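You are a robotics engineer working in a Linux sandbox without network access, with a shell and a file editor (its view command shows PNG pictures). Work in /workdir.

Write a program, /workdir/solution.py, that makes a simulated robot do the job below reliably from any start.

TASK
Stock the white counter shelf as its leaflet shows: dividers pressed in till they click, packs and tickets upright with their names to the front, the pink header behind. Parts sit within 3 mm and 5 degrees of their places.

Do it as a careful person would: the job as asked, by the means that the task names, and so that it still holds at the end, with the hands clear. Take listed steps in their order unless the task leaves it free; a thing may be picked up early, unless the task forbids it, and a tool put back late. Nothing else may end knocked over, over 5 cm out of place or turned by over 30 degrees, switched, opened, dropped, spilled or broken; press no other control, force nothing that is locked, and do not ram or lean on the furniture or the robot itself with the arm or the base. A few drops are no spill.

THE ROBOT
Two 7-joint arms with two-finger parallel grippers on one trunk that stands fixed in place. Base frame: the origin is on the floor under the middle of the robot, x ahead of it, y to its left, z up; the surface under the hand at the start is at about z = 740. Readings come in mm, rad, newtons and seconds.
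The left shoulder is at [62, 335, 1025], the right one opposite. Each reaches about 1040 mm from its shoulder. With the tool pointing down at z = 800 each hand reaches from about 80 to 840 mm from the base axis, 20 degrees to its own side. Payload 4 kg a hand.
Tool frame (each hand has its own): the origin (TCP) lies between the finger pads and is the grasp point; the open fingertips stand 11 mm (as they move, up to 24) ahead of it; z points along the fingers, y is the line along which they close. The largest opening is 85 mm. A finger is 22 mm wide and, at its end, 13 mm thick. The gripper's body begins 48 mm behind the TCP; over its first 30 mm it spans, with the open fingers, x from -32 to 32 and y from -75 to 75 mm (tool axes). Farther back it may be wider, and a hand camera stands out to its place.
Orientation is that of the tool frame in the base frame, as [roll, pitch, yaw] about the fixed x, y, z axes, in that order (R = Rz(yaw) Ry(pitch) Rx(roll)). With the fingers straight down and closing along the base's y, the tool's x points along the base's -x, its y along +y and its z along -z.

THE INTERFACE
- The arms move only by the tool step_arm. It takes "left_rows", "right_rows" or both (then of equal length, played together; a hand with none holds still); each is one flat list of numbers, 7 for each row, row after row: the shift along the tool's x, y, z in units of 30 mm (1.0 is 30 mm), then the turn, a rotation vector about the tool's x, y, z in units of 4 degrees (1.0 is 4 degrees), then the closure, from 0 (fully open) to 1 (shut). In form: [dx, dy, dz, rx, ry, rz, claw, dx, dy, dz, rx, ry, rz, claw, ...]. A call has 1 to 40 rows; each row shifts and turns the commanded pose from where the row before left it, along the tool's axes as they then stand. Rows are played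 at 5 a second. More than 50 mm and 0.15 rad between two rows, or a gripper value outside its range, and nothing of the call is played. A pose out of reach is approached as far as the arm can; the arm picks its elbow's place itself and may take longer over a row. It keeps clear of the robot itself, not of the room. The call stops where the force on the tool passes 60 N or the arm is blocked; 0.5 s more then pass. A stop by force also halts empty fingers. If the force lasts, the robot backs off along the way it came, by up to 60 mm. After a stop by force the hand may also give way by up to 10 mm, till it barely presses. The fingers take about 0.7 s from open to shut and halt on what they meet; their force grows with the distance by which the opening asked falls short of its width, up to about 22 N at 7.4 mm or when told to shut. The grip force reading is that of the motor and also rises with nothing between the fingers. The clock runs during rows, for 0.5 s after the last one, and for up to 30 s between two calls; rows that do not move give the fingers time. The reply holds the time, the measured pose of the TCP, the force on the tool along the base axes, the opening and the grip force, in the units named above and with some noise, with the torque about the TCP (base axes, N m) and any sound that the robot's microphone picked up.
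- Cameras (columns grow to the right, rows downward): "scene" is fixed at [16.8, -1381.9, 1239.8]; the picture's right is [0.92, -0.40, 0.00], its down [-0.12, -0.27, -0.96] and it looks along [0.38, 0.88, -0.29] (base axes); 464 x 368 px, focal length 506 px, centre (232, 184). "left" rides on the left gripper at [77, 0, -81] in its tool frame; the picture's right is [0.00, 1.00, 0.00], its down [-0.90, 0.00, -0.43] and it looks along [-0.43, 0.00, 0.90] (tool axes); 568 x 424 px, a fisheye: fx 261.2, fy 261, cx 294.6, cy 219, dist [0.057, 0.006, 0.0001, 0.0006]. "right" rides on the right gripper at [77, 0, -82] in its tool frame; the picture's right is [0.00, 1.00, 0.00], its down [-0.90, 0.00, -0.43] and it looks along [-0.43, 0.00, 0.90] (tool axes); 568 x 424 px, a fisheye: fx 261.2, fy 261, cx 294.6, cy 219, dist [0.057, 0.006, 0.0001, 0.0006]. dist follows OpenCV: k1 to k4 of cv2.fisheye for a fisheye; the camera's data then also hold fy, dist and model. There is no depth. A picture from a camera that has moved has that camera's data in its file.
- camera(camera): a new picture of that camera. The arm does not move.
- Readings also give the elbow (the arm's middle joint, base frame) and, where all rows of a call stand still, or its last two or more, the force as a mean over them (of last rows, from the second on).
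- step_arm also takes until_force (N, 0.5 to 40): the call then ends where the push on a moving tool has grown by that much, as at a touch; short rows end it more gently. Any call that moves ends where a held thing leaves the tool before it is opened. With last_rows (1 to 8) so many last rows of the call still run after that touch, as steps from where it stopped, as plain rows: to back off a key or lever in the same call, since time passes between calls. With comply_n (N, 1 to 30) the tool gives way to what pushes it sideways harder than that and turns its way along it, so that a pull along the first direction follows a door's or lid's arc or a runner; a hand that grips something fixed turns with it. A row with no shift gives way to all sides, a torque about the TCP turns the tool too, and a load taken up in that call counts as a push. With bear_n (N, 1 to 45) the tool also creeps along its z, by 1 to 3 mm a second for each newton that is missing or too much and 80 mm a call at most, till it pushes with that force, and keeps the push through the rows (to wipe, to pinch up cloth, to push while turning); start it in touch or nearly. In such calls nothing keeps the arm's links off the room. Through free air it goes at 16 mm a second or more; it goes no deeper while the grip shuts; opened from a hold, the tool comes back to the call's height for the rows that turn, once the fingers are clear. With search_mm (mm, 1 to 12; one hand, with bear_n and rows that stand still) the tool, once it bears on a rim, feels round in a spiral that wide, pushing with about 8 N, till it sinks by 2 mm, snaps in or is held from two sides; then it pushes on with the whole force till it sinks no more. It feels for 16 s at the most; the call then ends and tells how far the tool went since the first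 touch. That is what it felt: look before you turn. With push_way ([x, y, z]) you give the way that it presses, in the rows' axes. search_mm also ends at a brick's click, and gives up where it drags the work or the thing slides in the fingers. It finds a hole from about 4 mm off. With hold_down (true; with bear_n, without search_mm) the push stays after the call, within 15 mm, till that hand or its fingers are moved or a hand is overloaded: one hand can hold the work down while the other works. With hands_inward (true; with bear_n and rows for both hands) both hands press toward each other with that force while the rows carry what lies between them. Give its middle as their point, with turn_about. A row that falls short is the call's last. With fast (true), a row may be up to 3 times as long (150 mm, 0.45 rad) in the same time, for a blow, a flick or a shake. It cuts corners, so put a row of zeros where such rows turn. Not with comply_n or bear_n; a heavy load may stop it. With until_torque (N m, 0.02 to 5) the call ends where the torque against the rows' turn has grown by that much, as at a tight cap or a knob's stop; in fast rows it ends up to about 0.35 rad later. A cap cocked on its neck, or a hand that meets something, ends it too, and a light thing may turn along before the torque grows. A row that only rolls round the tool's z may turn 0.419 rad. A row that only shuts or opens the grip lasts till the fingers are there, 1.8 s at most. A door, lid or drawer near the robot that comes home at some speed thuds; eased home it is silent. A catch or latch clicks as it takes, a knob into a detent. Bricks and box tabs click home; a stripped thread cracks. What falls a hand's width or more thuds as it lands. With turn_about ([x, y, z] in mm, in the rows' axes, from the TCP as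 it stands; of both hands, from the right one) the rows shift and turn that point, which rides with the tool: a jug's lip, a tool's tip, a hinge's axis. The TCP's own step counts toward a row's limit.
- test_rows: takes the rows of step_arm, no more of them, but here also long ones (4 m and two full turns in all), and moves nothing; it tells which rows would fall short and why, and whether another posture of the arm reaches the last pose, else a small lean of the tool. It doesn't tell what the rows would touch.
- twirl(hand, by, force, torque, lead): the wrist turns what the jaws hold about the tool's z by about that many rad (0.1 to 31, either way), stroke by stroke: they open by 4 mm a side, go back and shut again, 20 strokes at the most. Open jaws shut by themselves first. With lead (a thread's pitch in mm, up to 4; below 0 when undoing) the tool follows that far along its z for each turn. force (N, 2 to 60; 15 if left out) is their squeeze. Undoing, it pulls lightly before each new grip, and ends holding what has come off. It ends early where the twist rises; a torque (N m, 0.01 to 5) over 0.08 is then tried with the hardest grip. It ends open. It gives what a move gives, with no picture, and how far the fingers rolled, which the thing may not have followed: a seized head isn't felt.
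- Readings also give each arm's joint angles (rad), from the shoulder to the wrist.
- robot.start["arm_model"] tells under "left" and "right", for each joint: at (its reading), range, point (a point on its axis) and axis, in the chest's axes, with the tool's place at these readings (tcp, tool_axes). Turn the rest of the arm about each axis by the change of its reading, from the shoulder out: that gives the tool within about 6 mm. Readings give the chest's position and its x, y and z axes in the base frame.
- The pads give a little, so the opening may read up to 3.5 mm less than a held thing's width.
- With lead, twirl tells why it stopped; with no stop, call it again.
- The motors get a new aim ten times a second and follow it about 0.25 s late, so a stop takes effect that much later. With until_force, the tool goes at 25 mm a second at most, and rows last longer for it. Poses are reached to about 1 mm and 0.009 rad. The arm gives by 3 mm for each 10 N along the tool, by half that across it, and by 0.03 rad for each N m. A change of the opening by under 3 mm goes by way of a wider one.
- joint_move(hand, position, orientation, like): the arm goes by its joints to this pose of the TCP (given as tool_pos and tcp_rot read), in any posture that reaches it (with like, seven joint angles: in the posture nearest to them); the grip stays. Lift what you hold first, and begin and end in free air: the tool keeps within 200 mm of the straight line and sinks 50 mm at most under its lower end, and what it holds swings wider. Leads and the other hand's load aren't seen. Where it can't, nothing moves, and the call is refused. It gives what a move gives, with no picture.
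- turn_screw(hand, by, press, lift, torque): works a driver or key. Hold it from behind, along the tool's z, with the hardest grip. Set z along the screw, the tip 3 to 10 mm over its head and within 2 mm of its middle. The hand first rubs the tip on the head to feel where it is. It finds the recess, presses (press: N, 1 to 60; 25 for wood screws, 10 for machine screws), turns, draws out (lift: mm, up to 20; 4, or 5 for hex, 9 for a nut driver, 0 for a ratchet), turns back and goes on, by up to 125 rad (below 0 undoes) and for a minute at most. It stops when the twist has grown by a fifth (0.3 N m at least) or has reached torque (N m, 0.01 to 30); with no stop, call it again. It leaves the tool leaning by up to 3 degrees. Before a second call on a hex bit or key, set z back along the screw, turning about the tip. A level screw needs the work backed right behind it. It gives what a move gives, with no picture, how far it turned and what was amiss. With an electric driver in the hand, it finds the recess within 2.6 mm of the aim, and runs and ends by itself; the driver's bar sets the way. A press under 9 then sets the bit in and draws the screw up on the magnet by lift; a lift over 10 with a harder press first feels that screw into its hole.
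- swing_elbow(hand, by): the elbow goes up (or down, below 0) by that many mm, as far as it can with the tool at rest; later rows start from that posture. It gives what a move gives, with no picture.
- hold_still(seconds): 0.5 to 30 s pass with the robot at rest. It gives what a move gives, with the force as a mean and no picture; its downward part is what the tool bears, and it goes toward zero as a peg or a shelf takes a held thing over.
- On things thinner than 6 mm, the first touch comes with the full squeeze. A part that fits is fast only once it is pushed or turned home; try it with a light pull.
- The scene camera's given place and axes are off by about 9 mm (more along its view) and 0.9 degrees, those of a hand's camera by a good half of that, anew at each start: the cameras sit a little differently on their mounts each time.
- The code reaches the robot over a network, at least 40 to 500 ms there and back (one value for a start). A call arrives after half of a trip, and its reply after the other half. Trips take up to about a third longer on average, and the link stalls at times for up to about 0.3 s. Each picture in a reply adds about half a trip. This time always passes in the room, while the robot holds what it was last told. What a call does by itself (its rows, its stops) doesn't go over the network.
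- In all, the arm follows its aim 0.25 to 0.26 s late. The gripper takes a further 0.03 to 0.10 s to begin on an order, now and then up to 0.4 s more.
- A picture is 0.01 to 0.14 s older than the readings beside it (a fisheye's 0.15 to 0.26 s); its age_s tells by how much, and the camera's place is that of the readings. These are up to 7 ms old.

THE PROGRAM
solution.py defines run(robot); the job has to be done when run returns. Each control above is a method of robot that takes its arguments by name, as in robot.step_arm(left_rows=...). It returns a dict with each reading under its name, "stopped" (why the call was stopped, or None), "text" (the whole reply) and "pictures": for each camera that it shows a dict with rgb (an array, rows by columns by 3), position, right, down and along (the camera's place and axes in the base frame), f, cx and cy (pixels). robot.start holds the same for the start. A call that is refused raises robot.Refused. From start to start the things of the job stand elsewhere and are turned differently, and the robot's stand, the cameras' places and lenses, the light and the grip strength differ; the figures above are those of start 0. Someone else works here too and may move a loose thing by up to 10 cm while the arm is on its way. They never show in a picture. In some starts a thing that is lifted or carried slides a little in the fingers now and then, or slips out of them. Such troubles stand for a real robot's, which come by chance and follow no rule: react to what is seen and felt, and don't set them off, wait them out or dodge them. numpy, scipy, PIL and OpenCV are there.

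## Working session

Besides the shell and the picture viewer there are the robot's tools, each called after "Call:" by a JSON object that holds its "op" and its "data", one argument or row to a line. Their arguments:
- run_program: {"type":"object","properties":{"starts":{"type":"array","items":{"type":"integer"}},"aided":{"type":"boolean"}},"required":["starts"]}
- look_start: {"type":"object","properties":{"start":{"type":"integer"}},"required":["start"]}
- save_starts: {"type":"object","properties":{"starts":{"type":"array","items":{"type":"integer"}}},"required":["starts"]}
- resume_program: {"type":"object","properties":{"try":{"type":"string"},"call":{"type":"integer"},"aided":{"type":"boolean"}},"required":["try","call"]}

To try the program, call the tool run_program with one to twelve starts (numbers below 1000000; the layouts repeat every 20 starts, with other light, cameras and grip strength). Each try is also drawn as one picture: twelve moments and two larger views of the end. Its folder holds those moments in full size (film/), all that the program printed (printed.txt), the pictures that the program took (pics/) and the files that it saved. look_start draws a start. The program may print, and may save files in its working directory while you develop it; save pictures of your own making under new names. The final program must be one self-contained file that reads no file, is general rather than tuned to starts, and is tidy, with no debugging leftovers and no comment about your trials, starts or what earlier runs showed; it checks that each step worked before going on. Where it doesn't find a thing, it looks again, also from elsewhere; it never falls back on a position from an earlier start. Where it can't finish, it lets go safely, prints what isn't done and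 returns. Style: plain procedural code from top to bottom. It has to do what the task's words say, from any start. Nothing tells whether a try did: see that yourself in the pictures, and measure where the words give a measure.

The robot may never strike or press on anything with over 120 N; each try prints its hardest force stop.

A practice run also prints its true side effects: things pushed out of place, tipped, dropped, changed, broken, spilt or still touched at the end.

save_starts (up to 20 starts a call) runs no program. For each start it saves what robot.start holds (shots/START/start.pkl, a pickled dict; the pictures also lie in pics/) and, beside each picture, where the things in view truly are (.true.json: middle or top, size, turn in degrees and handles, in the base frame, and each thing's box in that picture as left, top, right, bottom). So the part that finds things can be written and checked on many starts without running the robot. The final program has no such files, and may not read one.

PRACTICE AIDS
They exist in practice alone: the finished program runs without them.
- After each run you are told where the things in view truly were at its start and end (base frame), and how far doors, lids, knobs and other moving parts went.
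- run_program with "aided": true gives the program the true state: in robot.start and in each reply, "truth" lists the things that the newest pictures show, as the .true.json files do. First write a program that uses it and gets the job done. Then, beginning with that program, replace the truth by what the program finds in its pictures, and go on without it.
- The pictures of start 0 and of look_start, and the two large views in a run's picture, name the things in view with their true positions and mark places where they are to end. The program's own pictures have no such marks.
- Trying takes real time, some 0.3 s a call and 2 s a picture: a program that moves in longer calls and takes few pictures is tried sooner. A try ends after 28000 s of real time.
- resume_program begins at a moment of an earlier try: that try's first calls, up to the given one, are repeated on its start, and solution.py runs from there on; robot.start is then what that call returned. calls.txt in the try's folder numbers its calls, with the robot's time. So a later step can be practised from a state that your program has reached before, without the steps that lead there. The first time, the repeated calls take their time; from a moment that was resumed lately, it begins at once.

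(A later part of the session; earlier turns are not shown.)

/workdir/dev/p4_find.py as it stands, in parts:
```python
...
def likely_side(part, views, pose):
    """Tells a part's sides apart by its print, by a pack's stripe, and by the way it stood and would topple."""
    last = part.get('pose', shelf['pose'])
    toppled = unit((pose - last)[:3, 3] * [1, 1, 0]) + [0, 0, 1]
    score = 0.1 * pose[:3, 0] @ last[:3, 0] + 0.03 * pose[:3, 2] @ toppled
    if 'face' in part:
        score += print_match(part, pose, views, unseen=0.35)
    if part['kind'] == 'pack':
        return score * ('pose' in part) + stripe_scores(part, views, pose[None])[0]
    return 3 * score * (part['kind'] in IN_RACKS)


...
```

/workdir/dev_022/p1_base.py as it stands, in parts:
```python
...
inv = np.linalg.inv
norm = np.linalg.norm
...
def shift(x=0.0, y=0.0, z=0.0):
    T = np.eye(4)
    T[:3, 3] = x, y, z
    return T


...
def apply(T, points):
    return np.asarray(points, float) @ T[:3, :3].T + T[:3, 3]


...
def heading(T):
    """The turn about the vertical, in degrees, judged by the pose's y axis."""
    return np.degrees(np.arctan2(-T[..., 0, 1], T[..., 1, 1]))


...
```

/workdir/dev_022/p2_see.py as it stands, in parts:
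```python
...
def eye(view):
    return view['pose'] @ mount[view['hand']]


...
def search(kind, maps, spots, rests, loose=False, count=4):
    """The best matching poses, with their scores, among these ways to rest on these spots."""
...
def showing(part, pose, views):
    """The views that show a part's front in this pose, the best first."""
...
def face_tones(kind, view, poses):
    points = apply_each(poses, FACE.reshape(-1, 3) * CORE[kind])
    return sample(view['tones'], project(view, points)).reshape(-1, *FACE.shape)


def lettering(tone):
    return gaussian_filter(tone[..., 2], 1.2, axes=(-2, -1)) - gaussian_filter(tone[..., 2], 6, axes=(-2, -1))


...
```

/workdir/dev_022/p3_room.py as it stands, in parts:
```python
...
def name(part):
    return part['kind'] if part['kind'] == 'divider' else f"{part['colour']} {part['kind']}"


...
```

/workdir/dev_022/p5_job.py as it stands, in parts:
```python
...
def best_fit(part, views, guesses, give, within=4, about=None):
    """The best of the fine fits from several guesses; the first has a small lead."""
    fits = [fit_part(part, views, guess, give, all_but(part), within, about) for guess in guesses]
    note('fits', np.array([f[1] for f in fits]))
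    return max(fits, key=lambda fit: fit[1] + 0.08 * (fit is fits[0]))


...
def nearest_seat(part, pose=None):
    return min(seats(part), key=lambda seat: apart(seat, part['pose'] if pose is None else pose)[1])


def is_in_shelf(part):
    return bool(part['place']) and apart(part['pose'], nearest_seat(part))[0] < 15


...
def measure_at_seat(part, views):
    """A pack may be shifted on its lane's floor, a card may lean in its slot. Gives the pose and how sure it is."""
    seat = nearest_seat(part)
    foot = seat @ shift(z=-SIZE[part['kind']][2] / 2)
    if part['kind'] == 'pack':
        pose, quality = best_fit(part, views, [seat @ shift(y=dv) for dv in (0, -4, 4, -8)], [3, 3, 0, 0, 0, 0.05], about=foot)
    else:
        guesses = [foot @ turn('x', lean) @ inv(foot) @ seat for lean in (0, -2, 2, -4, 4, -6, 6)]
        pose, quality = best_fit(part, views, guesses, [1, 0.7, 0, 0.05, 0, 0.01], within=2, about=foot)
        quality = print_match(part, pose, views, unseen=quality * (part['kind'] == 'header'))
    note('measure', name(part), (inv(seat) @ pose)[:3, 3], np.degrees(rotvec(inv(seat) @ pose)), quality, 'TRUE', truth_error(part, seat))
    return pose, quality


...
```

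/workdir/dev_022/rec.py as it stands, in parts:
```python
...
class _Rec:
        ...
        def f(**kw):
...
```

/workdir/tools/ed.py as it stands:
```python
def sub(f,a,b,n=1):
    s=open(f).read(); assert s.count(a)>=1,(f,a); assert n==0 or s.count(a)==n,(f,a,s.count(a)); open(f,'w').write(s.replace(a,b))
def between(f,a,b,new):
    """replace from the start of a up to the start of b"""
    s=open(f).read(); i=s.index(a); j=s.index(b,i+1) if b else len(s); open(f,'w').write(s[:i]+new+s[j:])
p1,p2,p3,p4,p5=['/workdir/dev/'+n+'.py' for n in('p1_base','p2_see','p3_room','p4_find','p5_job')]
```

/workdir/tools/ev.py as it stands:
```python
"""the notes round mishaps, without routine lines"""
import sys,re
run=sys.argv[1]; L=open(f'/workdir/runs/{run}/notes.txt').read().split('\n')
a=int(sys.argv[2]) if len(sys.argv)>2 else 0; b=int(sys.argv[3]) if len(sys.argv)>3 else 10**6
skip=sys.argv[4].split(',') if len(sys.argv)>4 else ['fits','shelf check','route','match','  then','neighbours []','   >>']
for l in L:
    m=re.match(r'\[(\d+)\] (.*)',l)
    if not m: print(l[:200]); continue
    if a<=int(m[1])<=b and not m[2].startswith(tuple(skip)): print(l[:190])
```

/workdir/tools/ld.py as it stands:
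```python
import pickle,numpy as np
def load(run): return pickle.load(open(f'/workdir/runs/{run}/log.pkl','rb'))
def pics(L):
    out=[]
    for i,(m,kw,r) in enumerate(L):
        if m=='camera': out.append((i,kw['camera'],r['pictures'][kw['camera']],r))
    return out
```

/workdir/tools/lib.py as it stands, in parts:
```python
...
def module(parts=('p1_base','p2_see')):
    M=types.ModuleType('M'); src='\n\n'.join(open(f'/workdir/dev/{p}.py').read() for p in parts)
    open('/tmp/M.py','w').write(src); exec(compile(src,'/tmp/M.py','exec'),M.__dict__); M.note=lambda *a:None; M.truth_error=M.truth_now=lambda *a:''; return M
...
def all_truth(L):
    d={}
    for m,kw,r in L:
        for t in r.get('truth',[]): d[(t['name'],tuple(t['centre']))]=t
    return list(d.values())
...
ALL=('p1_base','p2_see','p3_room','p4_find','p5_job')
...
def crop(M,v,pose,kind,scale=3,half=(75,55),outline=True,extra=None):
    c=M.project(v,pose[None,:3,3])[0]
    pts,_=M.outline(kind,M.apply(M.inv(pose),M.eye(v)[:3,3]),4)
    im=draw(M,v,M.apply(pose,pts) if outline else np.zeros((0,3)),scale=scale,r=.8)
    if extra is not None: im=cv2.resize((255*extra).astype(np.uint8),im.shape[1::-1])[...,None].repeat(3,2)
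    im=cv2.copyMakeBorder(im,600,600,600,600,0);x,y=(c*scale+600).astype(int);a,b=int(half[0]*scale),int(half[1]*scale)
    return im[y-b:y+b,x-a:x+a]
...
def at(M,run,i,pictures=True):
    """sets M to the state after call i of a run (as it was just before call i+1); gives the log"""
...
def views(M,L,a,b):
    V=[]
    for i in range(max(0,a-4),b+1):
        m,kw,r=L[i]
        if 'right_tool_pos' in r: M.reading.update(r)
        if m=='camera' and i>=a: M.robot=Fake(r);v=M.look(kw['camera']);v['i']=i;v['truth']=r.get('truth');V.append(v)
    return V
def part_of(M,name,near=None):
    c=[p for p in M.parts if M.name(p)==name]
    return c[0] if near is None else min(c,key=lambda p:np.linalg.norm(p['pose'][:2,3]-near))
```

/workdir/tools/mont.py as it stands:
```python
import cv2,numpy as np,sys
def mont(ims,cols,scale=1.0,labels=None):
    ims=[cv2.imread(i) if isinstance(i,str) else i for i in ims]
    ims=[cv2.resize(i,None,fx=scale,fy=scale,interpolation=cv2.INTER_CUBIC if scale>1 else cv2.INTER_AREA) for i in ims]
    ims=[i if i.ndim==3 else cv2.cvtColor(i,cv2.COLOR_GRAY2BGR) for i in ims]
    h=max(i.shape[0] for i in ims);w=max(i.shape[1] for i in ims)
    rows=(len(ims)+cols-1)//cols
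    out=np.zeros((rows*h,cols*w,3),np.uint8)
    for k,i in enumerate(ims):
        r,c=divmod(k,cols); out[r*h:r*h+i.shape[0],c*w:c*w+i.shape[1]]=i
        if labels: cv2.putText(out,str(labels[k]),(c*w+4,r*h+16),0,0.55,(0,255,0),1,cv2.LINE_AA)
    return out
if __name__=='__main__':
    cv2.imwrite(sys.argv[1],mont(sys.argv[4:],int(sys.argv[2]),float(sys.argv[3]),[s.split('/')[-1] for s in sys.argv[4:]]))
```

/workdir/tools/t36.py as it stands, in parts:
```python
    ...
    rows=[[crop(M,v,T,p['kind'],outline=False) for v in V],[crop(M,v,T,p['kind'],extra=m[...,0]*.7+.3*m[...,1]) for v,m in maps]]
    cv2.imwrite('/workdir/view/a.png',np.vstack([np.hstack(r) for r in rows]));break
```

```bash
cd /workdir/tools; cat > t37.py <<'E'
"""offline: measure_at_seat again for each recorded measure"""
from lib import *
import re,time,ast
M=module(ALL);N=[];M.note=lambda *a:N.append(a)
def measures(run,word):
    seen={}
    for l in open(f'/workdir/runs/{run}/notes.txt'):
        m=re.match(r'\[(\d+)\] measure (\w+ \w+) (\[.*?\]) (\[.*?\]) (\S+) TRUE T(\[.*?\])?',l)
        if m and re.search(word,m[2]):
            i=int(m[1]);L=at(M,run,i)
            cams=[j for j in range(i-9,i+1) if L[j][0]=='camera']
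            full=sum(x.startswith('[%d] measure'%i) for x in open(f'/workdir/runs/{run}/notes.txt'))>3
            cams=cams[-4 if full else -2:];V=views(M,L,cams[0],i)
            c=[p for p in M.parts if M.name(p)==m[2] and p['place'] and M.is_in_shelf(p)]
            if not c: continue
            if full:
                k=seen.get((i,m[2]),0);seen[(i,m[2])]=k+1;p=c[min(k,len(c)-1)]
            else: p=min(c,key=lambda p:np.linalg.norm(p['pose'][0,3]-35-V[0]['tool'][0,3]))
            seat=M.nearest_seat(p)
            tr=[t for v in V for t in (v['truth'] or []) if p['kind'] in t['name'] and p['colour'] in t['name']]
            if not tr: continue
            t=min(tr,key=lambda t:np.linalg.norm(t['centre']-seat[:3,3]))
            yield i,p,V,full,seat,M.apply(M.inv(seat),t['centre']),t,float(m[5])
if __name__=='__main__':
  E=[]
  for run in sys.argv[2:]:
    for i,p,V,full,seat,true,t,q0 in measures(run,sys.argv[1]):
        pose,q=M.measure_at_seat(p,V);off=(M.inv(seat)@pose)[:3,3];e=(off-true)[:2];E.append(np.r_[e,q])
        if p['kind']=='pack':
            if abs(e).max()>1.7 or q<0.55: print(run,i,M.name(p),full,off.round(1),'true',true.round(1),'%.2f %.2f'%(q,q0),N[-2][1].round(2),flush=True)
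        else:
            known=M.lettering(p['face'])[2:-2,2:-2];r=[]
            for v in M.showing(p,pose,V):
                s=M.lettering(M.face_tones(p['kind'],v,pose[None])[0]);r.append((round(float(cv2.matchTemplate(s,known,cv2.TM_CCOEFF_NORMED).max()),2),round(float(s[2:-2,2:-2].std()/known.std()),2)))
            print(run[4:],i,M.name(p),int(full),e.round(1),t['yaw'],'%.2f'%q,r,flush=True)
  E=np.array(E);print(len(E),E.mean(0),E.std(0))
E
python - <<'E'
from ed import *
sub(p5,"[seat @ shift(y=dv) for dv in (0, -4, 4, -8)], [3, 3, 0, 0, 0, 0.05], about=foot)","guesses, [3, 3, 0, 0, 0, 0.05], about=foot)")
sub(p5,"""    if part['kind'] == 'pack':
        pose, quality = best_fit(part, views, guesses, [3""","""    if part['kind'] == 'pack':
        guesses = [seat @ shift(du, dv) for du, dv in ((0, 0), (0, -4), (0, 4), (0, -8), (4, 0), (-4, 0))]
        pose, quality = best_fit(part, views, guesses, [3""")
E
R="022_start5 022_start13 022_start14 022_start17 022_start2 022_start8 022_start18 022_start15"
(OMP_NUM_THREADS=1 python t37.py "pack" $R > /tmp/a0.txt 2>&1 &  OMP_NUM_THREADS=1 python t37.py "ticket|header" $R > /tmp/a3.txt 2>&1; wait); cat /tmp/a0.txt /tmp/a3.txt | cut -c1-200
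```

```text
022_start5 349 black pack False [ 1.1 -0.1  0. ] true [-0.2  0.1  0.2] 0.47 0.47 [0.47 0.31 0.41 0.3  0.49 0.49]
022_start5 445 black pack False [-1.1 -0.2  0. ] true [-2.9  0.5  0.2] 0.57 0.49 [0.49 0.48 0.48 0.29 0.48 0.57]
022_start5 790 black pack True [-1.   0.5  0. ] true [-2.7  0.6  0.2] 0.83 0.91 [0.83 0.41 0.38 0.41 0.83 0.83]
022_start14 248 black pack False [ 2.4 -0.8  0. ] true [ 2.6 -0.4  0.2] 0.49 0.49 [0.49 0.52 0.36 0.38 0.53 0.4 ]
022_start14 831 black pack True [3.4 2.  0. ] true [-1.1  0.   0.2] 0.75 0.75 [0.75 0.59 0.77 0.57 0.74 0.73]
022_start17 655 black pack True [0. 0. 0.] true [ 1.1 -0.4  0.2] 0.00 0.76 [0. 0. 0. 0. 0. 0.]
022_start2 864 black pack True [ 0. -0.  0.] true [-0.4  0.1  0.2] 0.00 0.00 [0. 0. 0. 0. 0. 0.]
022_start8 785 black pack True [4.7 2.3 0. ] true [0.1 2.8 0.2] 0.75 0.58 [0.58 0.6  0.61 0.49 0.75 0.6 ]
022_start15 1058 black pack True [-0.7 -0.7 -0. ] true [ 1.2 -0.6  0.2] 0.65 0.65 [0.65 0.65 0.68 0.59 0.72 0.62]
150 [ 0.004 -0.247  0.79 ] [0.867 0.521 0.136]
start5 531 blue ticket 0 [0.6 0.6] -88.0 0.96 [(0.96, 0.92), (0.95, 0.75)]
start5 554 white ticket 0 [ 0.6 -0.2] -88.0 0.95 [(0.95, 1.05), (0.94, 0.93)]
start5 657 black ticket 0 [ 0.6 -1.1] -88.0 0.93 [(0.92, 0.76), (0.93, 0.59)]
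start5 681 black ticket 0 [ 1.  -0.6] -87.0 0.95 [(0.92, 0.81), (0.95, 0.71)]
start5 719 yellow ticket 0 [ 1.5 -0. ] -88.0 0.98 [(0.98, 1.05), (0.94, 0.84)]
start5 778 pink header 0 [-1.2 -0.8] 92.0 0.92 []
start5 790 pink header 1 [-1.2 -0.4] 92.0 0.90 []
start5 790 blue ticket 1 [0.3 0.4] -88.0 0.51 [(0.51, 0.42)]
start5 790 white ticket 1 [0.8 0.1] -88.0 0.82 [(0.82, 0.54), (0.82, 0.47)]
start5 790 black ticket 1 [ 1.  -0.4] -87.0 0.00 []
start5 790 yellow ticket 1 [ 1.1 -0.3] -88.0 0.53 [(0.53, 0.46)]
start13 376 blue ticket 0 [ 0.4 -0.5] -94.0 0.91 [(0.91, 1.14), (0.91, 0.95)]
start13 418 white ticket 0 [ 0.6 -0. ] -93.0 0.92 [(0.9, 1.01), (0.92, 0.94)]
start13 436 black ticket 0 [-0.2 -0. ] -93.0 0.92 [(0.9, 1.02), (0.92, 0.97)]
start13 453 yellow ticket 0 [0.6 0.4] -94.0 0.91 [(0.91, 1.03), (0.91, 0.95)]
start13 493 pink header 0 [-0.9 -0.2] 87.0 0.94 []
start13 501 pink header 1 [-0.7  0.2] 87.0 0.32 []
start13 505 pink header 1 [-0.7 -0.2] 87.0 0.93 []
start13 505 white ticket 1 [ 0.4 -0.2] -93.0 0.87 [(0.84, 0.68), (0.87, 0.57)]
start13 505 blue ticket 1 [ 0.1 -0.7] -94.0 0.61 [(0.54, 0.54), (0.61, 0.44)]
start13 505 black ticket 1 [ 0.7 -0.3] -93.0 0.56 [(0.56, 0.3)]
start13 505 yellow ticket 1 [ 0.2 -0. ] -94.0 0.83 [(0.83, 0.58), (0.79, 0.5)]
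start14 612 blue ticket 0 [0.9 0.5] -89.0 0.94 [(0.94, 1.17), (0.91, 1.01)]
start14 692 white ticket 0 [ 1.1 -0.3] 90.0 0.48 [(0.46, 0.37), (0.48, 0.34)]
start14 734 black ticket 0 [0.3 0.9] -90.0 0.50 [(0.5, 1.34), (0.46, 1.25)]
start14 765 yellow ticket 0 [0.8 0.5] -90.0 0.92 [(0.92, 0.95), (0.92, 0.87)]
start14 823 pink header 0 [-0.7 -0.7] 90.0 0.95 []
start14 835 pink header 1 [ 0.4 -0.2] 90.0 0.95 []
start14 835 white ticket 1 [0.8 0.1] 90.0 0.48 [(0.48, 0.17), (0.45, 0.19)]
start14 835 blue ticket 1 [1.5 0.4] -89.0 0.62 [(0.62, 0.55)]
start14 835 black ticket 1 [0.4 0.1] -90.0 0.00 []
start14 839 black ticket 0 [0.5 1. ] -90.0 0.48 [(0.48, 1.35)]
start14 839 yellow ticket 0 [1.1 0.6] -90.0 0.91 [(0.91, 0.88)]
start17 398 blue ticket 0 [ 0.6 -0.6] -93.0 0.90 [(0.9, 1.06), (0.86, 0.95)]
start17 432 white ticket 0 [ 0.9 -0.8] -93.0 0.91 [(0.91, 1.13), (0.91, 1.07)]
start17 510 black ticket 0 [ 0.  -0.4] -93.0 0.93 [(0.9, 1.3), (0.93, 1.13)]
start17 530 yellow ticket 0 [ 0.4 -0.7] -93.0 0.95 [(0.95, 0.97), (0.92, 0.89)]
start17 590 pink header 0 [ 0.5 -0.5] -93.0 0.85 [(0.85, 0.99)]
start17 655 pink header 1 [ 1.1 -0.1] -93.0 0.00 []
start17 655 white ticket 1 [ 0.4 -0.4] -93.0 0.84 [(0.84, 0.77)]
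start17 655 blue ticket 1 [ 0.7 -0.3] -93.0 0.77 [(0.77, 0.67), (0.55, 0.6)]
start17 655 black ticket 1 [-0.2 -1.1] -93.0 0.84 [(0.84, 0.64), (0.64, 0.41)]
start17 659 black ticket 0 [-0.3 -0.2] -93.0 0.88 [(0.88, 1.27)]
start17 659 yellow ticket 0 [-0.1 -0.1] -93.0 0.92 [(0.92, 0.82)]
start2 450 blue ticket 0 [-0.6  0.2] -82.0 0.91 [(0.91, 0.89), (0.87, 0.68)]
start2 468 white ticket 0 [-0.1 -0.1] -82.0 0.87 [(0.87, 0.91), (0.87, 0.78)]
start2 487 black ticket 0 [-0.9  0.3] -82.0 0.93 [(0.93, 0.84), (0.92, 0.73)]
start2 533 yellow ticket 0 [-0.8 -0.3] -82.0 0.95 [(0.95, 1.01), (0.94, 0.81)]
start2 856 pink header 0 [-0.4  0.3] -82.0 0.97 []
start2 868 pink header 1 [-1.5  0.6] -82.0 1.00 []
start2 868 blue ticket 1 [-0.9 -0.1] -82.0 0.00 []
start2 868 white ticket 1 [0.6 0.2] -82.0 0.78 [(0.78, 0.45)]
start2 868 black ticket 1 [-0.2 -0.7] -82.0 0.00 []
start2 868 yellow ticket 1 [-1.2 -0.2] -82.0 0.63 [(0.63, 0.52)]
start8 587 blue ticket 0 [ 0.2 -0.3] -92.0 0.91 [(0.91, 1.12), (0.85, 1.04)]
start8 639 white ticket 0 [-0.4 -0.3] -93.0 0.89 [(0.89, 1.03), (0.89, 1.01)]
start8 678 black ticket 0 [ 0.1 -0.8] -93.0 0.91 [(0.89, 1.07), (0.91, 1.06)]
start8 695 yellow ticket 0 [ 0.4 -0.6] -92.0 0.92 [(0.92, 0.99), (0.92, 0.96)]
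start8 777 pink header 0 [ 0.3 -0.2] -93.0 0.95 []
start8 799 pink header 1 [-0.2  0.1] -93.0 0.97 []
start8 799 white ticket 1 [ 0.2 -0.5] -93.0 0.00 []
start8 799 blue ticket 1 [0.2 0.1] -92.0 0.00 []
start8 799 black ticket 1 [ 0.5 -1.4] -93.0 0.00 []
start8 803 black ticket 0 [ 0.1 -0.3] -93.0 0.90 [(0.9, 1.07)]
start8 803 yellow ticket 0 [-0.1 -0.4] -92.0 0.92 [(0.92, 0.89)]
start18 488 blue ticket 0 [-0.1 -1.1] -90.0 0.90 [(0.9, 0.97), (0.89, 0.88)]
start18 511 white ticket 0 [-0.7 -0.8] -89.0 0.94 [(0.93, 0.96), (0.94, 0.89)]
start18 533 black ticket 0 [-0.2 -0.9] -90.0 0.92 [(0.91, 0.92), (0.92, 0.86)]
start18 553 yellow ticket 0 [-0.7 -0.3] -90.0 0.92 [(0.92, 1.01), (0.9, 0.92)]
start18 661 pink header 0 [-0.5 -0.3] -90.0 0.92 []
start18 669 pink header 1 [-0.6 -0.2] -90.0 0.58 [(0.58, 2.59)]
start18 669 white ticket 1 [-0.5 -0.9] -89.0 0.88 [(0.88, 0.53), (0.87, 0.55), (0.79, 0.5)]
start18 669 blue ticket 1 [-0.4 -3.2] -90.0 0.00 []
start18 673 blue ticket 0 [-0.2 -0.9] -90.0 0.89 [(0.89, 0.98)]
start18 673 black ticket 0 [-0.3 -0.9] -90.0 0.00 []
start15 768 black ticket 0 [0.9 0.5] -97.0 0.94 [(0.91, 0.98), (0.94, 1.05)]
start15 811 yellow ticket 0 [0.3 0.8] -97.0 0.96 [(0.96, 0.94), (0.94, 0.95)]
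start15 1050 pink header 0 [0.3 1.2] -97.0 0.91 [(0.91, 0.87)]
start15 1058 pink header 1 [-0.3  1.3] -97.0 0.96 []
start15 1058 black ticket 1 [0.3 0.6] -97.0 0.00 []
start15 1062 black ticket 0 [0.4 1. ] -97.0 0.94 [(0.94, 1.04)]
start15 1062 yellow ticket 0 [-0.3  0.6] -97.0 0.94 [(0.94, 0.9)]
82 [ 0.116 -0.182  0.734] [0.656 0.651 0.323]
```

```bash
cd /workdir; python tools/ev.py 022_start14 692 740 "fits,shelf check,route,  then,neighbours [],   >>"; cd tools; cat > t38.py <<'E'
from t37 import *
run,want=sys.argv[1],list(map(int,sys.argv[3:]));rows=[]
for i,p,V,full,seat,true,t,q0 in measures(run,sys.argv[2]):
    if i in want:
        print(t);rows.append(np.hstack([crop(M,v,seat,p['kind'],outline=False) for v in V[:2]]+[cv2.resize(cv2.normalize(f[...,2],None,0,255,cv2.NORM_MINMAX).astype(np.uint8),(450,330))[...,None].repeat(3,2) for f in (p['face'],M.face_tones(p['kind'],V[0],seat[None])[0])]))
cv2.imwrite('/workdir/view/a.png',np.vstack(rows))
E
OMP_NUM_THREADS=1 python t38.py 022_start14 ticket 692 734
```

```text
[692] measure white ticket [-0.36, -0.13, -0.0] [-0.81, -0.0, -0.31] 0.47999998927116394 TRUE T[-1.5, 0.1, 0.0] y-0 t0
[695] hover black ticket [0.23, 0.75, 0.0] -1.05 0.73 0.63 T[-2.4, -2.9, 0.0] y0 t0
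[698] closed black ticket right [0.38, 0.24, 0.1] 55.9 [1.2, 3.0, 1.3]
[698] PRACTICE DROP black ticket 20 [533.33, -215.35, 798.05]
[699] MISHAP practice drop
[700] DROPPED black ticket [537.51, -224.03, 797.98] 0.2 NOW [522.0, -201.0, 758.0] yaw -90.0 tilt 0
[711] match black ticket False [522.54, -201.63, 758.0] -90.0 0.0 0.75 0.89 [1.98, 3.47, 1.98, 3.46]
[711] match black ticket True [522.45, -201.65, 756.91] -90.13 0.54 0.76 0.86 [1.85, 2.99, 1.84, 2.99]
[711] print hits [0.67, 0.66, 0.64, 0.63, 0.63]
[711] by print [609.3, -343.33, 739.01] -101.36 68.21 2 -0.86
[711] by print [599.42, -325.14, 756.44] -79.29 58.36 2 -0.37
[711] by print [608.95, -344.64, 737.45] -76.66 70.0 2 -1.31
[711] by print [608.48, -334.96, 739.08] 4.12 88.95 2 -0.51
[711] again black ticket [522.54, -201.63, 758.0] -90.0 0.0 0.82 T[-0.6, -0.5, 0.0] y0 t0
[714] hover black ticket [-0.04, -0.22, 0.0] -0.1 0.95 0.92 T[-0.6, -0.3, 0.0] y0 t0
[718] closed black ticket right [-0.07, 0.29, 0.7] 55.8 [0.8, 0.0, 0.0]
[728] mouth black ticket 0 0 0.3 [-0.12, -0.36, 0.28] [-1.2, 2.1, 0.8] T[-0.5, 0.0, 0.0] y1 t0
[734] measure black ticket [-0.01, 0.03, -0.0] [-0.28, -0.0, -0.19] 0.5 TRUE T[-0.3, -0.9, 0.0] y-0 t0
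[737] hover yellow ticket [0.15, -0.23, 0.0] -0.29 0.87 0.73 T[-1.6, -0.0, 0.0] y0 t0

{'name': 'white lane ticket', 'centre': [551.0, 42.0, 769.0], 'size': [56.0, 3.0, 36.0], 'yaw': 90.0, 'tilt': 0, 'foot_top_z': [751.0, 787.0]}
{'name': 'black lane ticket', 'centre': [551.0, -247.0, 769.0], 'size': [56.0, 3.0, 36.0], 'yaw': -90.0, 'tilt': 0, 'foot_top_z': [751.0, 787.0]}
```

View /workdir/view/a.png

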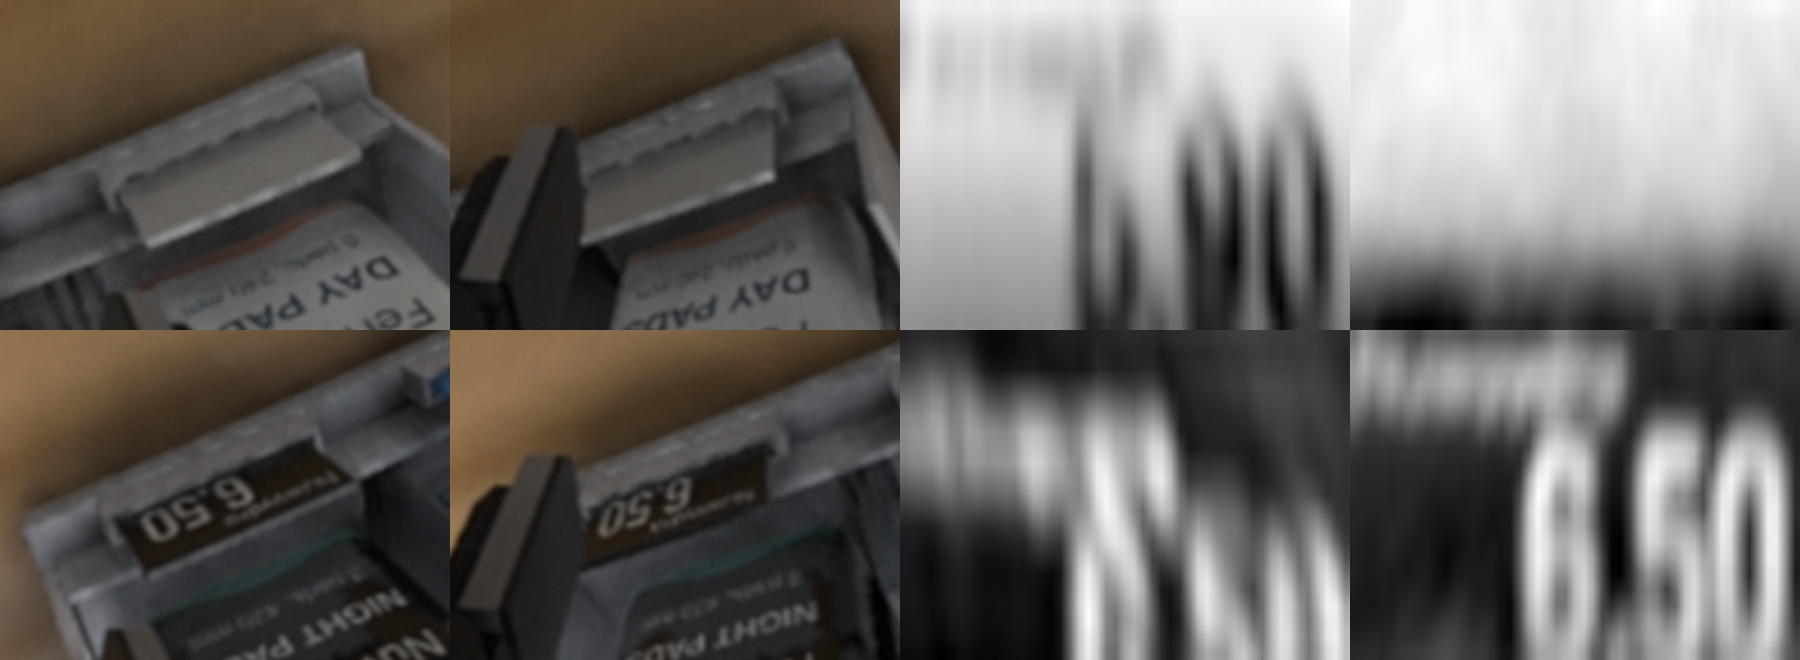

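```bash
cd /workdir; grep -n "row\|match mixed" runs/022_start14/notes.txt | head -8 | cut -c1-200; grep -h "hover .* ticket" runs/022_*/notes.txt | cut -c1-150; cat tools/t33.py
```

```text
24:[61] match mixed ticket False [387.48, 46.81, 766.0] -89.86 0.0 0.86 0.95 [2.2, 1.6, 2.17, 1.56]
25:[61] row [0.0, 0.79, 1.04]
26:[61] row [0.0, 0.79, 0.15]
27:[61] row [0.0, 0.15, 0.93]
35:[81]    >> stopped in row 20 (right hand): the force on the tool changed by as much as was asked; the ['heard: snap']
43:[109]    >> stopped in row 26 (right hand): the force on the tool changed by as much as was asked; the ['heard: snap']
62:[156]    >> stopped in row 28 (right hand): the force on the tool changed by as much as was asked; the ['heard: snap']
250:[683]    >> stopped in row 3 (right hand): it sank and bears again, or is held from two sides; the com ['the right tool went since the first touch: [-3.1, 0.8, -11.0]']
[339] hover blue ticket [-0.35, -0.09, 0.0] 0.08 1.0 0.69 T[-0.7, -0.1, 0.0] y-0 t0
[358] hover blue ticket [-0.08, 0.16, 0.0] 0.23 1.0 0.72 T[-0.4, 0.3, 0.0] y-0 t0
[379] hover white ticket [0.04, -0.18, 0.0] 0.08 1.0 0.6 T[-0.8, 0.1, 0.0] y-0 t0
[401] hover white ticket [-0.17, 0.11, 0.0] -0.04 0.93 0.82 T[-0.6, -0.3, 0.0] y0 t0
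[421] hover black ticket [0.66, 1.16, 0.0] -1.5 0.93 0.52 T[-1.0, -0.3, 0.0] y0 t0
[439] hover yellow ticket [0.12, 0.07, 0.0] 0.71 0.98 0.52 T[-1.1, 0.2, 0.0] y-1 t0
[562] hover blue ticket [-0.15, -0.52, 0.0] -0.24 1.0 0.74 T[-1.3, -0.0, 0.0] y-0 t0
[584] hover blue ticket [-0.07, -0.07, 0.0] -0.09 0.98 0.8 T[-1.2, 0.0, 0.0] y-0 t0
[615] hover white ticket [-0.61, -0.5, 0.0] 0.1 1.0 0.75 T[-0.6, 0.0, 0.0] y-0 t0
[655] hover white ticket [1.17, -0.02, 1.6] -0.0 0.79 0.97 T[-0.7, 1.0, -1.1] y54 t90
[695] hover black ticket [0.23, 0.75, 0.0] -1.05 0.73 0.63 T[-2.4, -2.9, 0.0] y0 t0
[714] hover black ticket [-0.04, -0.22, 0.0] -0.1 0.95 0.92 T[-0.6, -0.3, 0.0] y0 t0
[737] hover yellow ticket [0.15, -0.23, 0.0] -0.29 0.87 0.73 T[-1.6, -0.0, 0.0] y0 t0
[628] hover blue ticket [0.14, 0.17, 0.0] -0.65 1.0 0.74 T[-0.4, -0.7, 0.0] y-0 t0
[650] hover blue ticket [0.49, 0.51, -1.47] -0.21 0.82 0.97 T[-0.8, 0.5, 0.8] y1 t104
[671] hover blue ticket [1.58, 0.34, -0.91] -0.07 0.8 0.96 T[-2.2, 1.1, 0.0] y0 t105
[680] hover white ticket [-0.39, -0.1, 0.0] -0.32 1.0 0.74 T[-0.4, -0.7, 0.0] y-0 t0
[715] hover white ticket [1.04, 0.36, -1.1] -0.09 0.88 0.96 T[-1.4, -0.2, 0.3] y0 t104
[735] hover white ticket [1.69, 0.4, -1.03] -0.01 0.83 0.93 T[-2.2, 1.1, 0.9] y0 t106
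[744] hover black ticket [-0.53, 0.4, 0.0] 0.24 0.98 0.74 T[-0.0, -0.7, 0.0] y-0 t0
[771] hover yellow ticket [-0.58, 0.3, 0.0] -0.32 1.0 0.72 T[-0.1, -1.0, 0.0] y0 t0
[790] hover yellow ticket [0.0, -0.44, 0.0] -0.08 1.0 0.96 T[0.0, -0.1, 0.0] y-1 t0
[840] hover blue ticket [0.54, 0.37, -0.95] -0.15 0.8 0.98 T[-1.3, 1.3, 0.9] y3 t106
[860] hover blue ticket [1.78, 0.36, -0.87] -0.17 0.84 0.9 T[-2.3, 0.2, 0.4] y-1 t108
[898] hover blue ticket [0.78, 0.34, -0.78] -0.26 0.74 0.98 T[-0.7, 1.0, -0.0] y-0 t108
[932] hover white ticket [0.88, 0.54, -1.3] -0.19 0.93 0.94 T[-0.9, 0.2, 0.1] y-2 t107
[952] hover white ticket [1.97, 0.27, -0.65] -0.11 0.82 0.9 T[-2.4, 1.0, 0.4] y-0 t108
[989] hover white ticket [0.82, 0.42, -1.16] -0.12 0.91 0.95 T[-1.2, 1.2, 1.2] y-1 t105
[381] hover blue ticket [-0.35, 0.22, 0.0] -0.16 1.0 0.74 T[-0.7, 0.2, 0.0] y-0 t0
[401] hover white ticket [-0.17, 0.1, 0.0] 0.21 1.0 0.72 T[-0.3, 0.4, 0.0] y-0 t0
[419] hover white ticket [-0.21, -0.59, 0.0] -0.01 0.97 0.95 T[0.2, 1.2, 0.0] y0 t0
[435] hover black ticket [0.22, 0.47, 0.0] 1.31 1.0 0.73 T[-0.4, 0.1, 0.0] y-0 t0
[474] hover black ticket [-3.23, 0.1, -0.19] -0.0 0.82 0.96 T[2.5, -0.5, 0.9] y-84 t90
[513] hover yellow ticket [-0.37, -0.03, 0.0] 0.33 1.0 0.74 T[-0.4, 0.4, 0.0] y-0 t0
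[453] hover blue ticket [-0.46, 0.06, 0.0] -0.09 1.0 0.69 T[0.4, 0.6, 0.0] y0 t0
[472] hover blue ticket [-0.32, 0.27, 0.0] -0.12 1.0 0.65 T[1.2, 0.3, 0.0] y0 t0
[491] hover white ticket [-0.96, 0.41, 0.0] -0.08 0.96 0.48 T[1.0, 0.3, 0.0] y-0 t0
[514] hover black ticket [-1.26, 0.46, 0.0] 0.43 0.89 0.52 T[1.5, 0.4, 0.0] y-0 t0
[536] hover yellow ticket [-1.05, 2.32, 0.0] -0.34 0.8 0.31 T[1.3, -0.6, 0.0] y0 t4
[556] hover yellow ticket [0.0, 0.0, 0.0] -0.0 0.0 0.0 T[0.7, 0.3, 0.1] y-1 t4
[569] hover yellow ticket [-0.0, 0.0, 0.0] -0.0 0.0 0.0 T[0.1, -0.6, 0.9] y-1 t4
[582] hover yellow ticket [0.0, 0.0, 0.0] 0.0 0.0 0.0 T[0.1, -1.0, 2.0] y1 t4
[595] hover yellow ticket [0.0, 0.0, 0.0] 0.0 0.0 0.0 T[-0.0, -1.0, 2.2] y-1 t4
[608] hover yellow ticket [-0.0, 0.0, 0.0] 0.0 0.0 0.0 T[1.1, 2.1, -2.3] y-1 t4
[621] hover yellow ticket [0.0, 0.0, 0.0] 0.0 0.0 0.0 T[0.3, -1.0, 1.5] y0 t4
[432] hover blue ticket [-0.23, 0.03, 0.0] -0.57 1.0 0.72 T[0.2, -0.3, 0.0] y0 t0
[453] hover white ticket [-0.5, 0.42, 0.0] 0.14 1.0 0.68 T[0.7, -0.5, 0.0] y-0 t0
[471] hover black ticket [-0.63, 0.58, 0.0] 0.57 0.98 0.7 T[0.9, -0.4, 0.0] y-0 t0
[490] hover yellow ticket [-0.56, -0.06, 0.0] 0.28 1.0 0.72 T[1.0, 0.1, 0.0] y-0 t0
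[518] hover yellow ticket [0.12, 0.04, 0.0] -0.24 0.97 0.95 T[-0.1, -0.7, 0.0] y-0 t0
[514] hover blue ticket [0.18, -0.95, 0.0] -0.45 1.0 0.71 T[-1.6, 0.6, 0.0] y-0 t0
[534] hover white ticket [0.12, -0.49, 0.0] -0.56 1.0 0.64 T[-1.3, 0.3, 0.0] y0 t0
[557] hover black ticket [-0.02, 1.11, 0.0] -1.97 0.76 0.52 T[-1.0, 0.1, 0.0] y0 t0
[577] hover black ticket [0.0, 0.0, 0.0] 0.0 0.0 -0.14 T[55.8, -5.4, -19.5] y14 t90
[592] hover black ticket [0.86, -0.06, 0.08] 0.1 0.8 0.98 T[-2.0, 1.3, -0.7] y39 t90
[618] hover black ticket [-1.14, -0.21, 2.3] 0.07 0.87 0.97 T[0.5, -0.3, -1.4] y-12 t90
[660] hover black ticket [-0.16, 1.38, -0.17] 0.32 0.85 0.53 T[-0.5, -0.3, 0.2] y-0 t5
[684] hover yellow ticket [-0.58, 2.34, 0.0] -0.03 0.78 0.34 T[-0.6, -2.5, 0.0] y-0 t0
[704] hover yellow ticket [0.16, -0.73, 0.0] 0.04 0.74 0.88 T[-1.4, 0.4, 0.0] y-0 t0
[549] hover blue ticket [-0.11, -0.42, 0.0] -0.18 1.0 0.76 T[-0.5, 0.9, 0.0] y-0 t0
[568] hover blue ticket [0.12, -0.02, 0.0] 0.13 1.0 0.6 T[-0.5, 0.3, 0.0] y-0 t0
[590] hover white ticket [0.23, -0.19, 0.0] -0.18 1.0 0.78 T[-0.7, 0.8, 0.0] y-0 t0
[617] hover white ticket [-0.1, -0.14, 0.0] 0.12 0.99 0.95 T[-0.5, 0.6, 0.0] y0 t0
[642] hover black ticket [0.65, 0.51, 0.0] -0.38 1.0 0.77 T[-0.9, 0.6, 0.0] y0 t0
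[661] hover black ticket [0.41, -0.39, 0.0] -0.2 1.0 0.0 T[-0.8, 0.7, 0.8] y0 t0
[681] hover yellow ticket [0.34, -0.07, 0.0] -0.11 0.98 0.75 T[-0.7, 0.8, 0.0] y-0 t0
"""offline: the tickets of recorded surveys"""
from lib import *
M=module(ALL);N=[];M.note=lambda *a:N.append(a)
for run in sys.argv[1:]:
    M.parts.clear();N.clear()
    import re,ast
    L=load(run)[:66];V=views_of(M,L)
    for line in open(f'/workdir/runs/{run}/notes.txt'):
        m=re.match(r'\[\d+\] shelf (left|right) (\[.*?\]) (\S+) (\S+) (\[.*?\]) (\[.*?\])',line)
        if m and float(m[4])>.74:
            M.mount[m[1]]=M.twist(np.r_[ast.literal_eval(m[5]),np.array(ast.literal_eval(m[6]))/1000]);S=M.shift(*ast.literal_eval(m[2]),740)@M.turn('z',float(m[3]))
    for v in V: v.pop('clear',None)
    M.shelf['pose']=S;M.fixtures[1:]=[M.shelf]
    P=[p for p in (tpart(M,t) for t in all_truth(L[:59])) if p]
    M.parts[:]=[p for p in P if p['kind']=='pack']
    W=V[10:27];areas=[W[:4],W[4:8],W[8:11],W[11:14],W[14:17]];out=[]
    for k in range(4):
        part={'kind':'ticket','colour':'mixed','place':None,'hand':None,'done':False}
        m,part['pose']=M.find_standing(part,areas,0)
        x=min([x for x in P if x['kind']=='ticket'],key=lambda x:M.apart(x['pose'],part['pose'])[0]);D=M.inv(x['pose'])@part['pose']
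        out.append('%s %.2f (%.1f %.1f %.1f)'%(x['colour'],m,D[0,3],D[1,3],M.heading(D)))
        M.parts.append(part);M.fixtures.extend(M.rack_for(part,part['pose']))
    print(run,' | '.join(out),'false', max(sorted(a[1])[-2] for a in N if a[0]=='row' ).round(2), sorted([a for a in N if a[0]=='row'][-1][1])[-2].round(2),flush=True)
```

```bash
cd /workdir/tools; cat > t39.py <<'E'
from lib import *
M=module(ALL);run=sys.argv[1]
L=at(M,run,64);V=views(M,L,0,63)[24:27]
rows=[]
T=sorted([p for p in M.parts if p['kind']=='ticket'],key=lambda p:p['pose'][1,3])
for p in T:
    t=[t for t in all_truth(L[:63]) if t['name']==p['colour']+' lane ticket'][0];print(p['colour'],p['pose'][:3,3],M.heading(p['pose']),t['centre'])
    rows.append(np.hstack([crop(M,v,p['pose'],'ticket',scale=4,half=(60,30)) for v in V]))
cv2.imwrite('/workdir/view/a.png',np.vstack(rows));print([M.eye(v)[:3,3] for v in V])
E
OMP_NUM_THREADS=1 python t39.py 022_start14
```

```text
blue [387.532 -28.398 766.   ] -89.72623317852548 [387.0, -27.0, 766.0]
white [387.483  46.812 766.   ] -89.86151887083014 [387.0, 48.0, 766.0]
black [389.128 120.755 766.   ] -89.37888519160695 [387.0, 123.0, 766.0]
yellow [387.264 196.536 766.   ] -89.80280853001774 [387.0, 198.0, 766.0]
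[array([328.795, -35.494, 945.552]), array([327.35 ,  64.616, 945.339]), array([327.994, 163.312, 945.755])]
```

View /workdir/view/a.png

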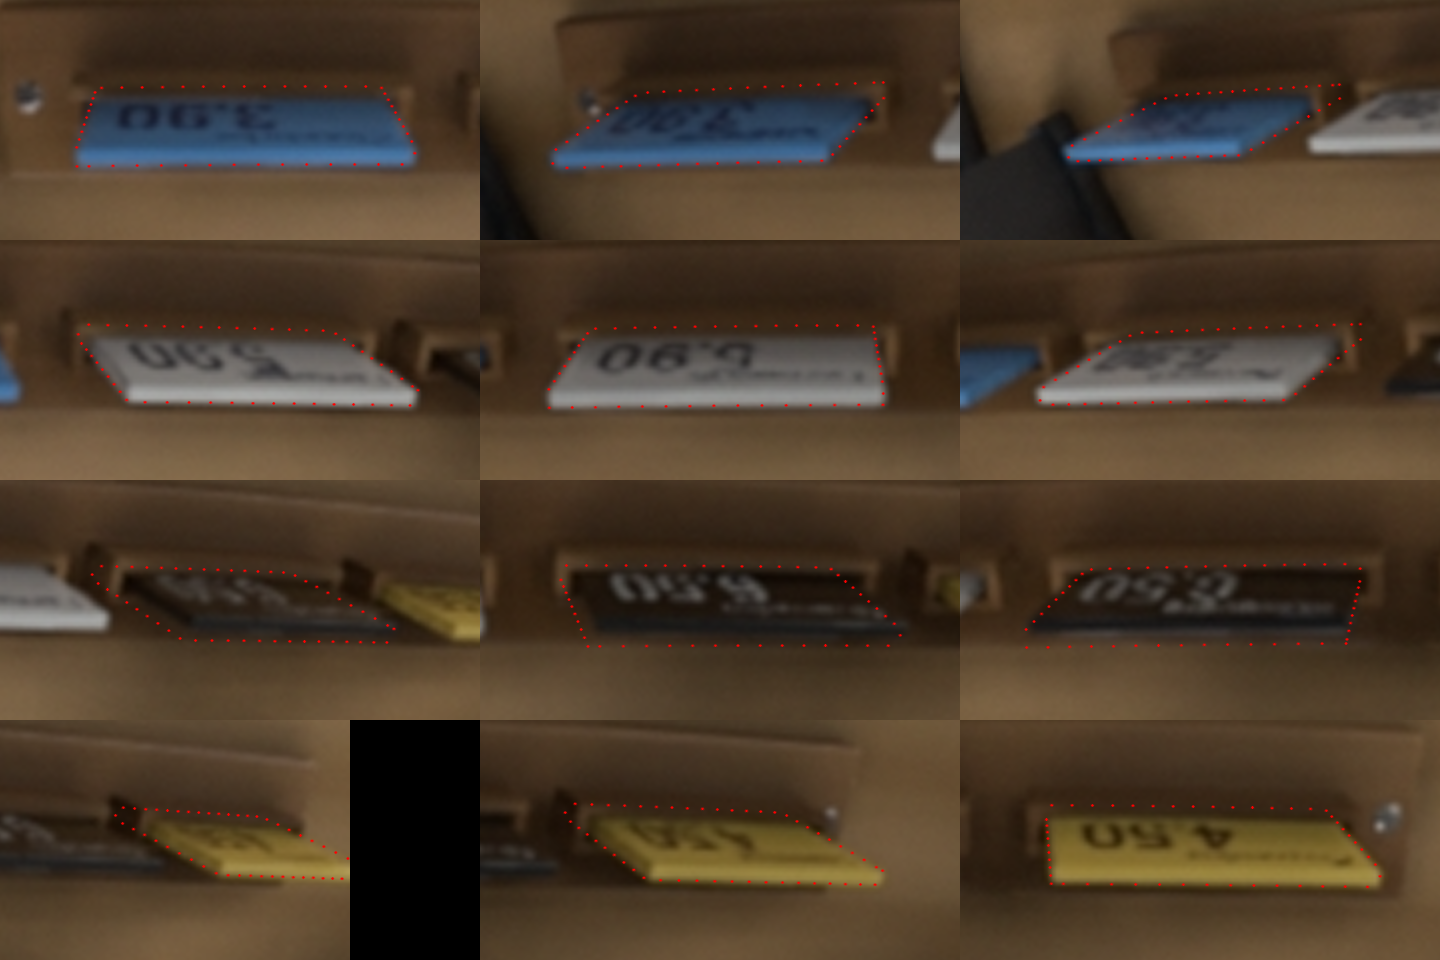

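```bash
cd /workdir/tools; cat > t40.py <<'E'
"""hover pictures: RUN:call:name ..."""
from lib import *
M=module(ALL);ims=[]
for a in sys.argv[1:]:
    run,i,nm=a.split(':');i=int(i);L=at(M,run,i);v=views(M,L,i,i)[0];p=part_of(M,nm.replace('_',' '),v['tool'][:2,3])
    ims.append(crop(M,v,p['pose'],p['kind'],scale=3,half=(100,70)))
    print(a,p['pose'][:3,3],M.eye(v)[:3,3],[t for t in v['truth'] if p['kind'] in t['name'] and p['colour'] in t['name']])
while len(ims)%3: ims.append(ims[0]*0)
cv2.imwrite('/workdir/view/a.png',np.vstack([np.hstack(ims[k:k+3]) for k in range(0,len(ims),3)]))
E
OMP_NUM_THREADS=1 python t40.py 022_start5:684:yellow_ticket 022_start18:536:yellow_ticket 022_start18:556:yellow_ticket 022_start14:695:black_ticket 022_start5:557:black_ticket 022_start8:661:black_ticket; cd ..; python tools/ev.py 022_start18 533 585
```

```text
022_start5:684:yellow_ticket [389.482 197.449 766.   ] [460.537 192.614 900.853] [{'name': 'yellow lane ticket', 'centre': [387.0, 198.0, 766.0], 'size': [56.0, 3.0, 36.0], 'yaw': -90.0, 'tilt': 0, 'foot_top_z': [748.0, 784.0]}]
022_start18:536:yellow_ticket [288.623 199.268 766.   ] [358.933 196.197 900.398] [{'name': 'yellow lane ticket', 'centre': [288.0, 198.0, 766.0], 'size': [56.0, 3.0, 36.0], 'yaw': -90.0, 'tilt': 4, 'foot_top_z': [748.0, 784.0]}]
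022_start18:556:yellow_ticket [440.723 -59.319 768.954] [519.541 -59.597 900.28 ] [{'name': 'yellow lane ticket', 'centre': [441.0, -60.0, 769.0], 'size': [56.0, 3.0, 36.0], 'yaw': -90.0, 'tilt': 4, 'foot_top_z': [751.0, 787.0]}]
022_start14:695:black_ticket [389.879 120.531 766.   ] [463.803 122.008 906.348] [{'name': 'black lane ticket', 'centre': [387.0, 123.0, 766.0], 'size': [56.0, 3.0, 36.0], 'yaw': -90.0, 'tilt': 0, 'foot_top_z': [748.0, 784.0]}]
022_start5:557:black_ticket [386.941 122.049 766.   ] [456.998 117.085 899.857] [{'name': 'black lane ticket', 'centre': [387.0, 123.0, 766.0], 'size': [56.0, 3.0, 36.0], 'yaw': -90.0, 'tilt': 0, 'foot_top_z': [748.0, 784.0]}]
022_start8:661:black_ticket [ 472.296 -231.73   757.175] [ 537.498 -231.39   897.698] [{'name': 'black lane ticket', 'centre': [473.0, -231.0, 758.0], 'size': [56.0, 3.0, 36.0], 'yaw': -92.0, 'tilt': 0, 'foot_top_z': [740.0, 776.0]}]
[533] measure black ticket [0.18, 0.12, -0.0] [-1.04, 0.0, -0.22] 0.9200000166893005 TRUE T[0.3, 1.0, 0.0] y-0 t0
[536] hover yellow ticket [-1.05, 2.32, 0.0] -0.34 0.8 0.31 T[1.3, -0.6, 0.0] y0 t4
[539] closed yellow ticket right [0.02, -0.09, -0.3] 56.0 [-0.8, -2.3, 0.5]
[546] mouth yellow ticket 0 0 11.5 [-0.11, 0.54, 11.5] [-0.3, -1.0, 1.2] T[-0.7, 0.3, 11.0] y-0 t4
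[553] measure yellow ticket [0.44, 1.13, -0.05] [-4.11, -0.0, 0.24] 0.9200000166893005 TRUE T[1.1, 1.4, 0.0] y-0 t4
[556] hover yellow ticket [0.0, 0.0, 0.0] -0.0 0.0 0.0 T[0.7, 0.3, 0.1] y-1 t4
[556] MISHAP the yellow ticket is not where it was
[566] print hits [0.86, 0.76, 0.6, 0.6, 0.59]
[566] by print [445.0, -61.08, 760.59] -90.71 7.05 1 1.090000033378601
[566] by print [441.56, -59.86, 768.14] -89.15 2.93 1 1.090000033378601
[566] by print [437.32, -58.88, 775.59] -89.58 1.85 1 1.0800000429153442
[566] by print [446.84, -61.72, 756.44] -87.68 6.03 2 0.18000000715255737
[566] by print [440.39, -59.9, 769.13] -91.73 9.43 2 0.6100000143051147
[566] by print [432.99, -58.19, 782.88] -93.6 9.15 2 0.12
[566] again yellow ticket [441.56, -59.86, 768.14] -89.18 0.0 1.090000033378601 T[0.1, -0.6, 0.9] y-1 t4
[569] hover yellow ticket [-0.0, 0.0, 0.0] -0.0 0.0 0.0 T[0.1, -0.6, 0.9] y-1 t4
[569] MISHAP the yellow ticket is not where it was
[579] print hits [0.87, 0.78, 0.59, 0.58, 0.57]
[579] by print [443.48, -60.62, 763.72] -92.03 6.2 1 1.0399999618530273
[579] by print [441.85, -59.97, 766.96] -90.76 3.82 1 1.059999942779541
[579] by print [435.52, -58.48, 778.68] -89.29 3.22 1 1.0199999809265137
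[579] by print [449.6, -62.07, 752.62] -91.71 3.27 2 -0.08
[579] by print [439.78, -59.74, 769.02] -92.34 12.92 2 0.33000001311302185
[579] by print [436.32, -58.37, 777.9] -85.59 6.71 2 0.44999998807907104
[579] by print [448.14, -61.56, 753.99] -91.01 10.28 3 -0.23
[579] by print [443.93, -61.09, 770.16] -112.92 5.87 3 -0.25999999046325684
[579] by print [439.32, -59.76, 771.52] -98.07 11.99 2 0.23000000417232513
[579] again yellow ticket [441.85, -59.97, 766.96] -90.76 3.82 1.059999942779541 T[0.1, -1.0, 2.0] y1 t4
[582] hover yellow ticket [0.0, 0.0, 0.0] 0.0 0.0 0.0 T[0.1, -1.0, 2.0] y1 t4
[582] MISHAP the yellow ticket is not where it was
```

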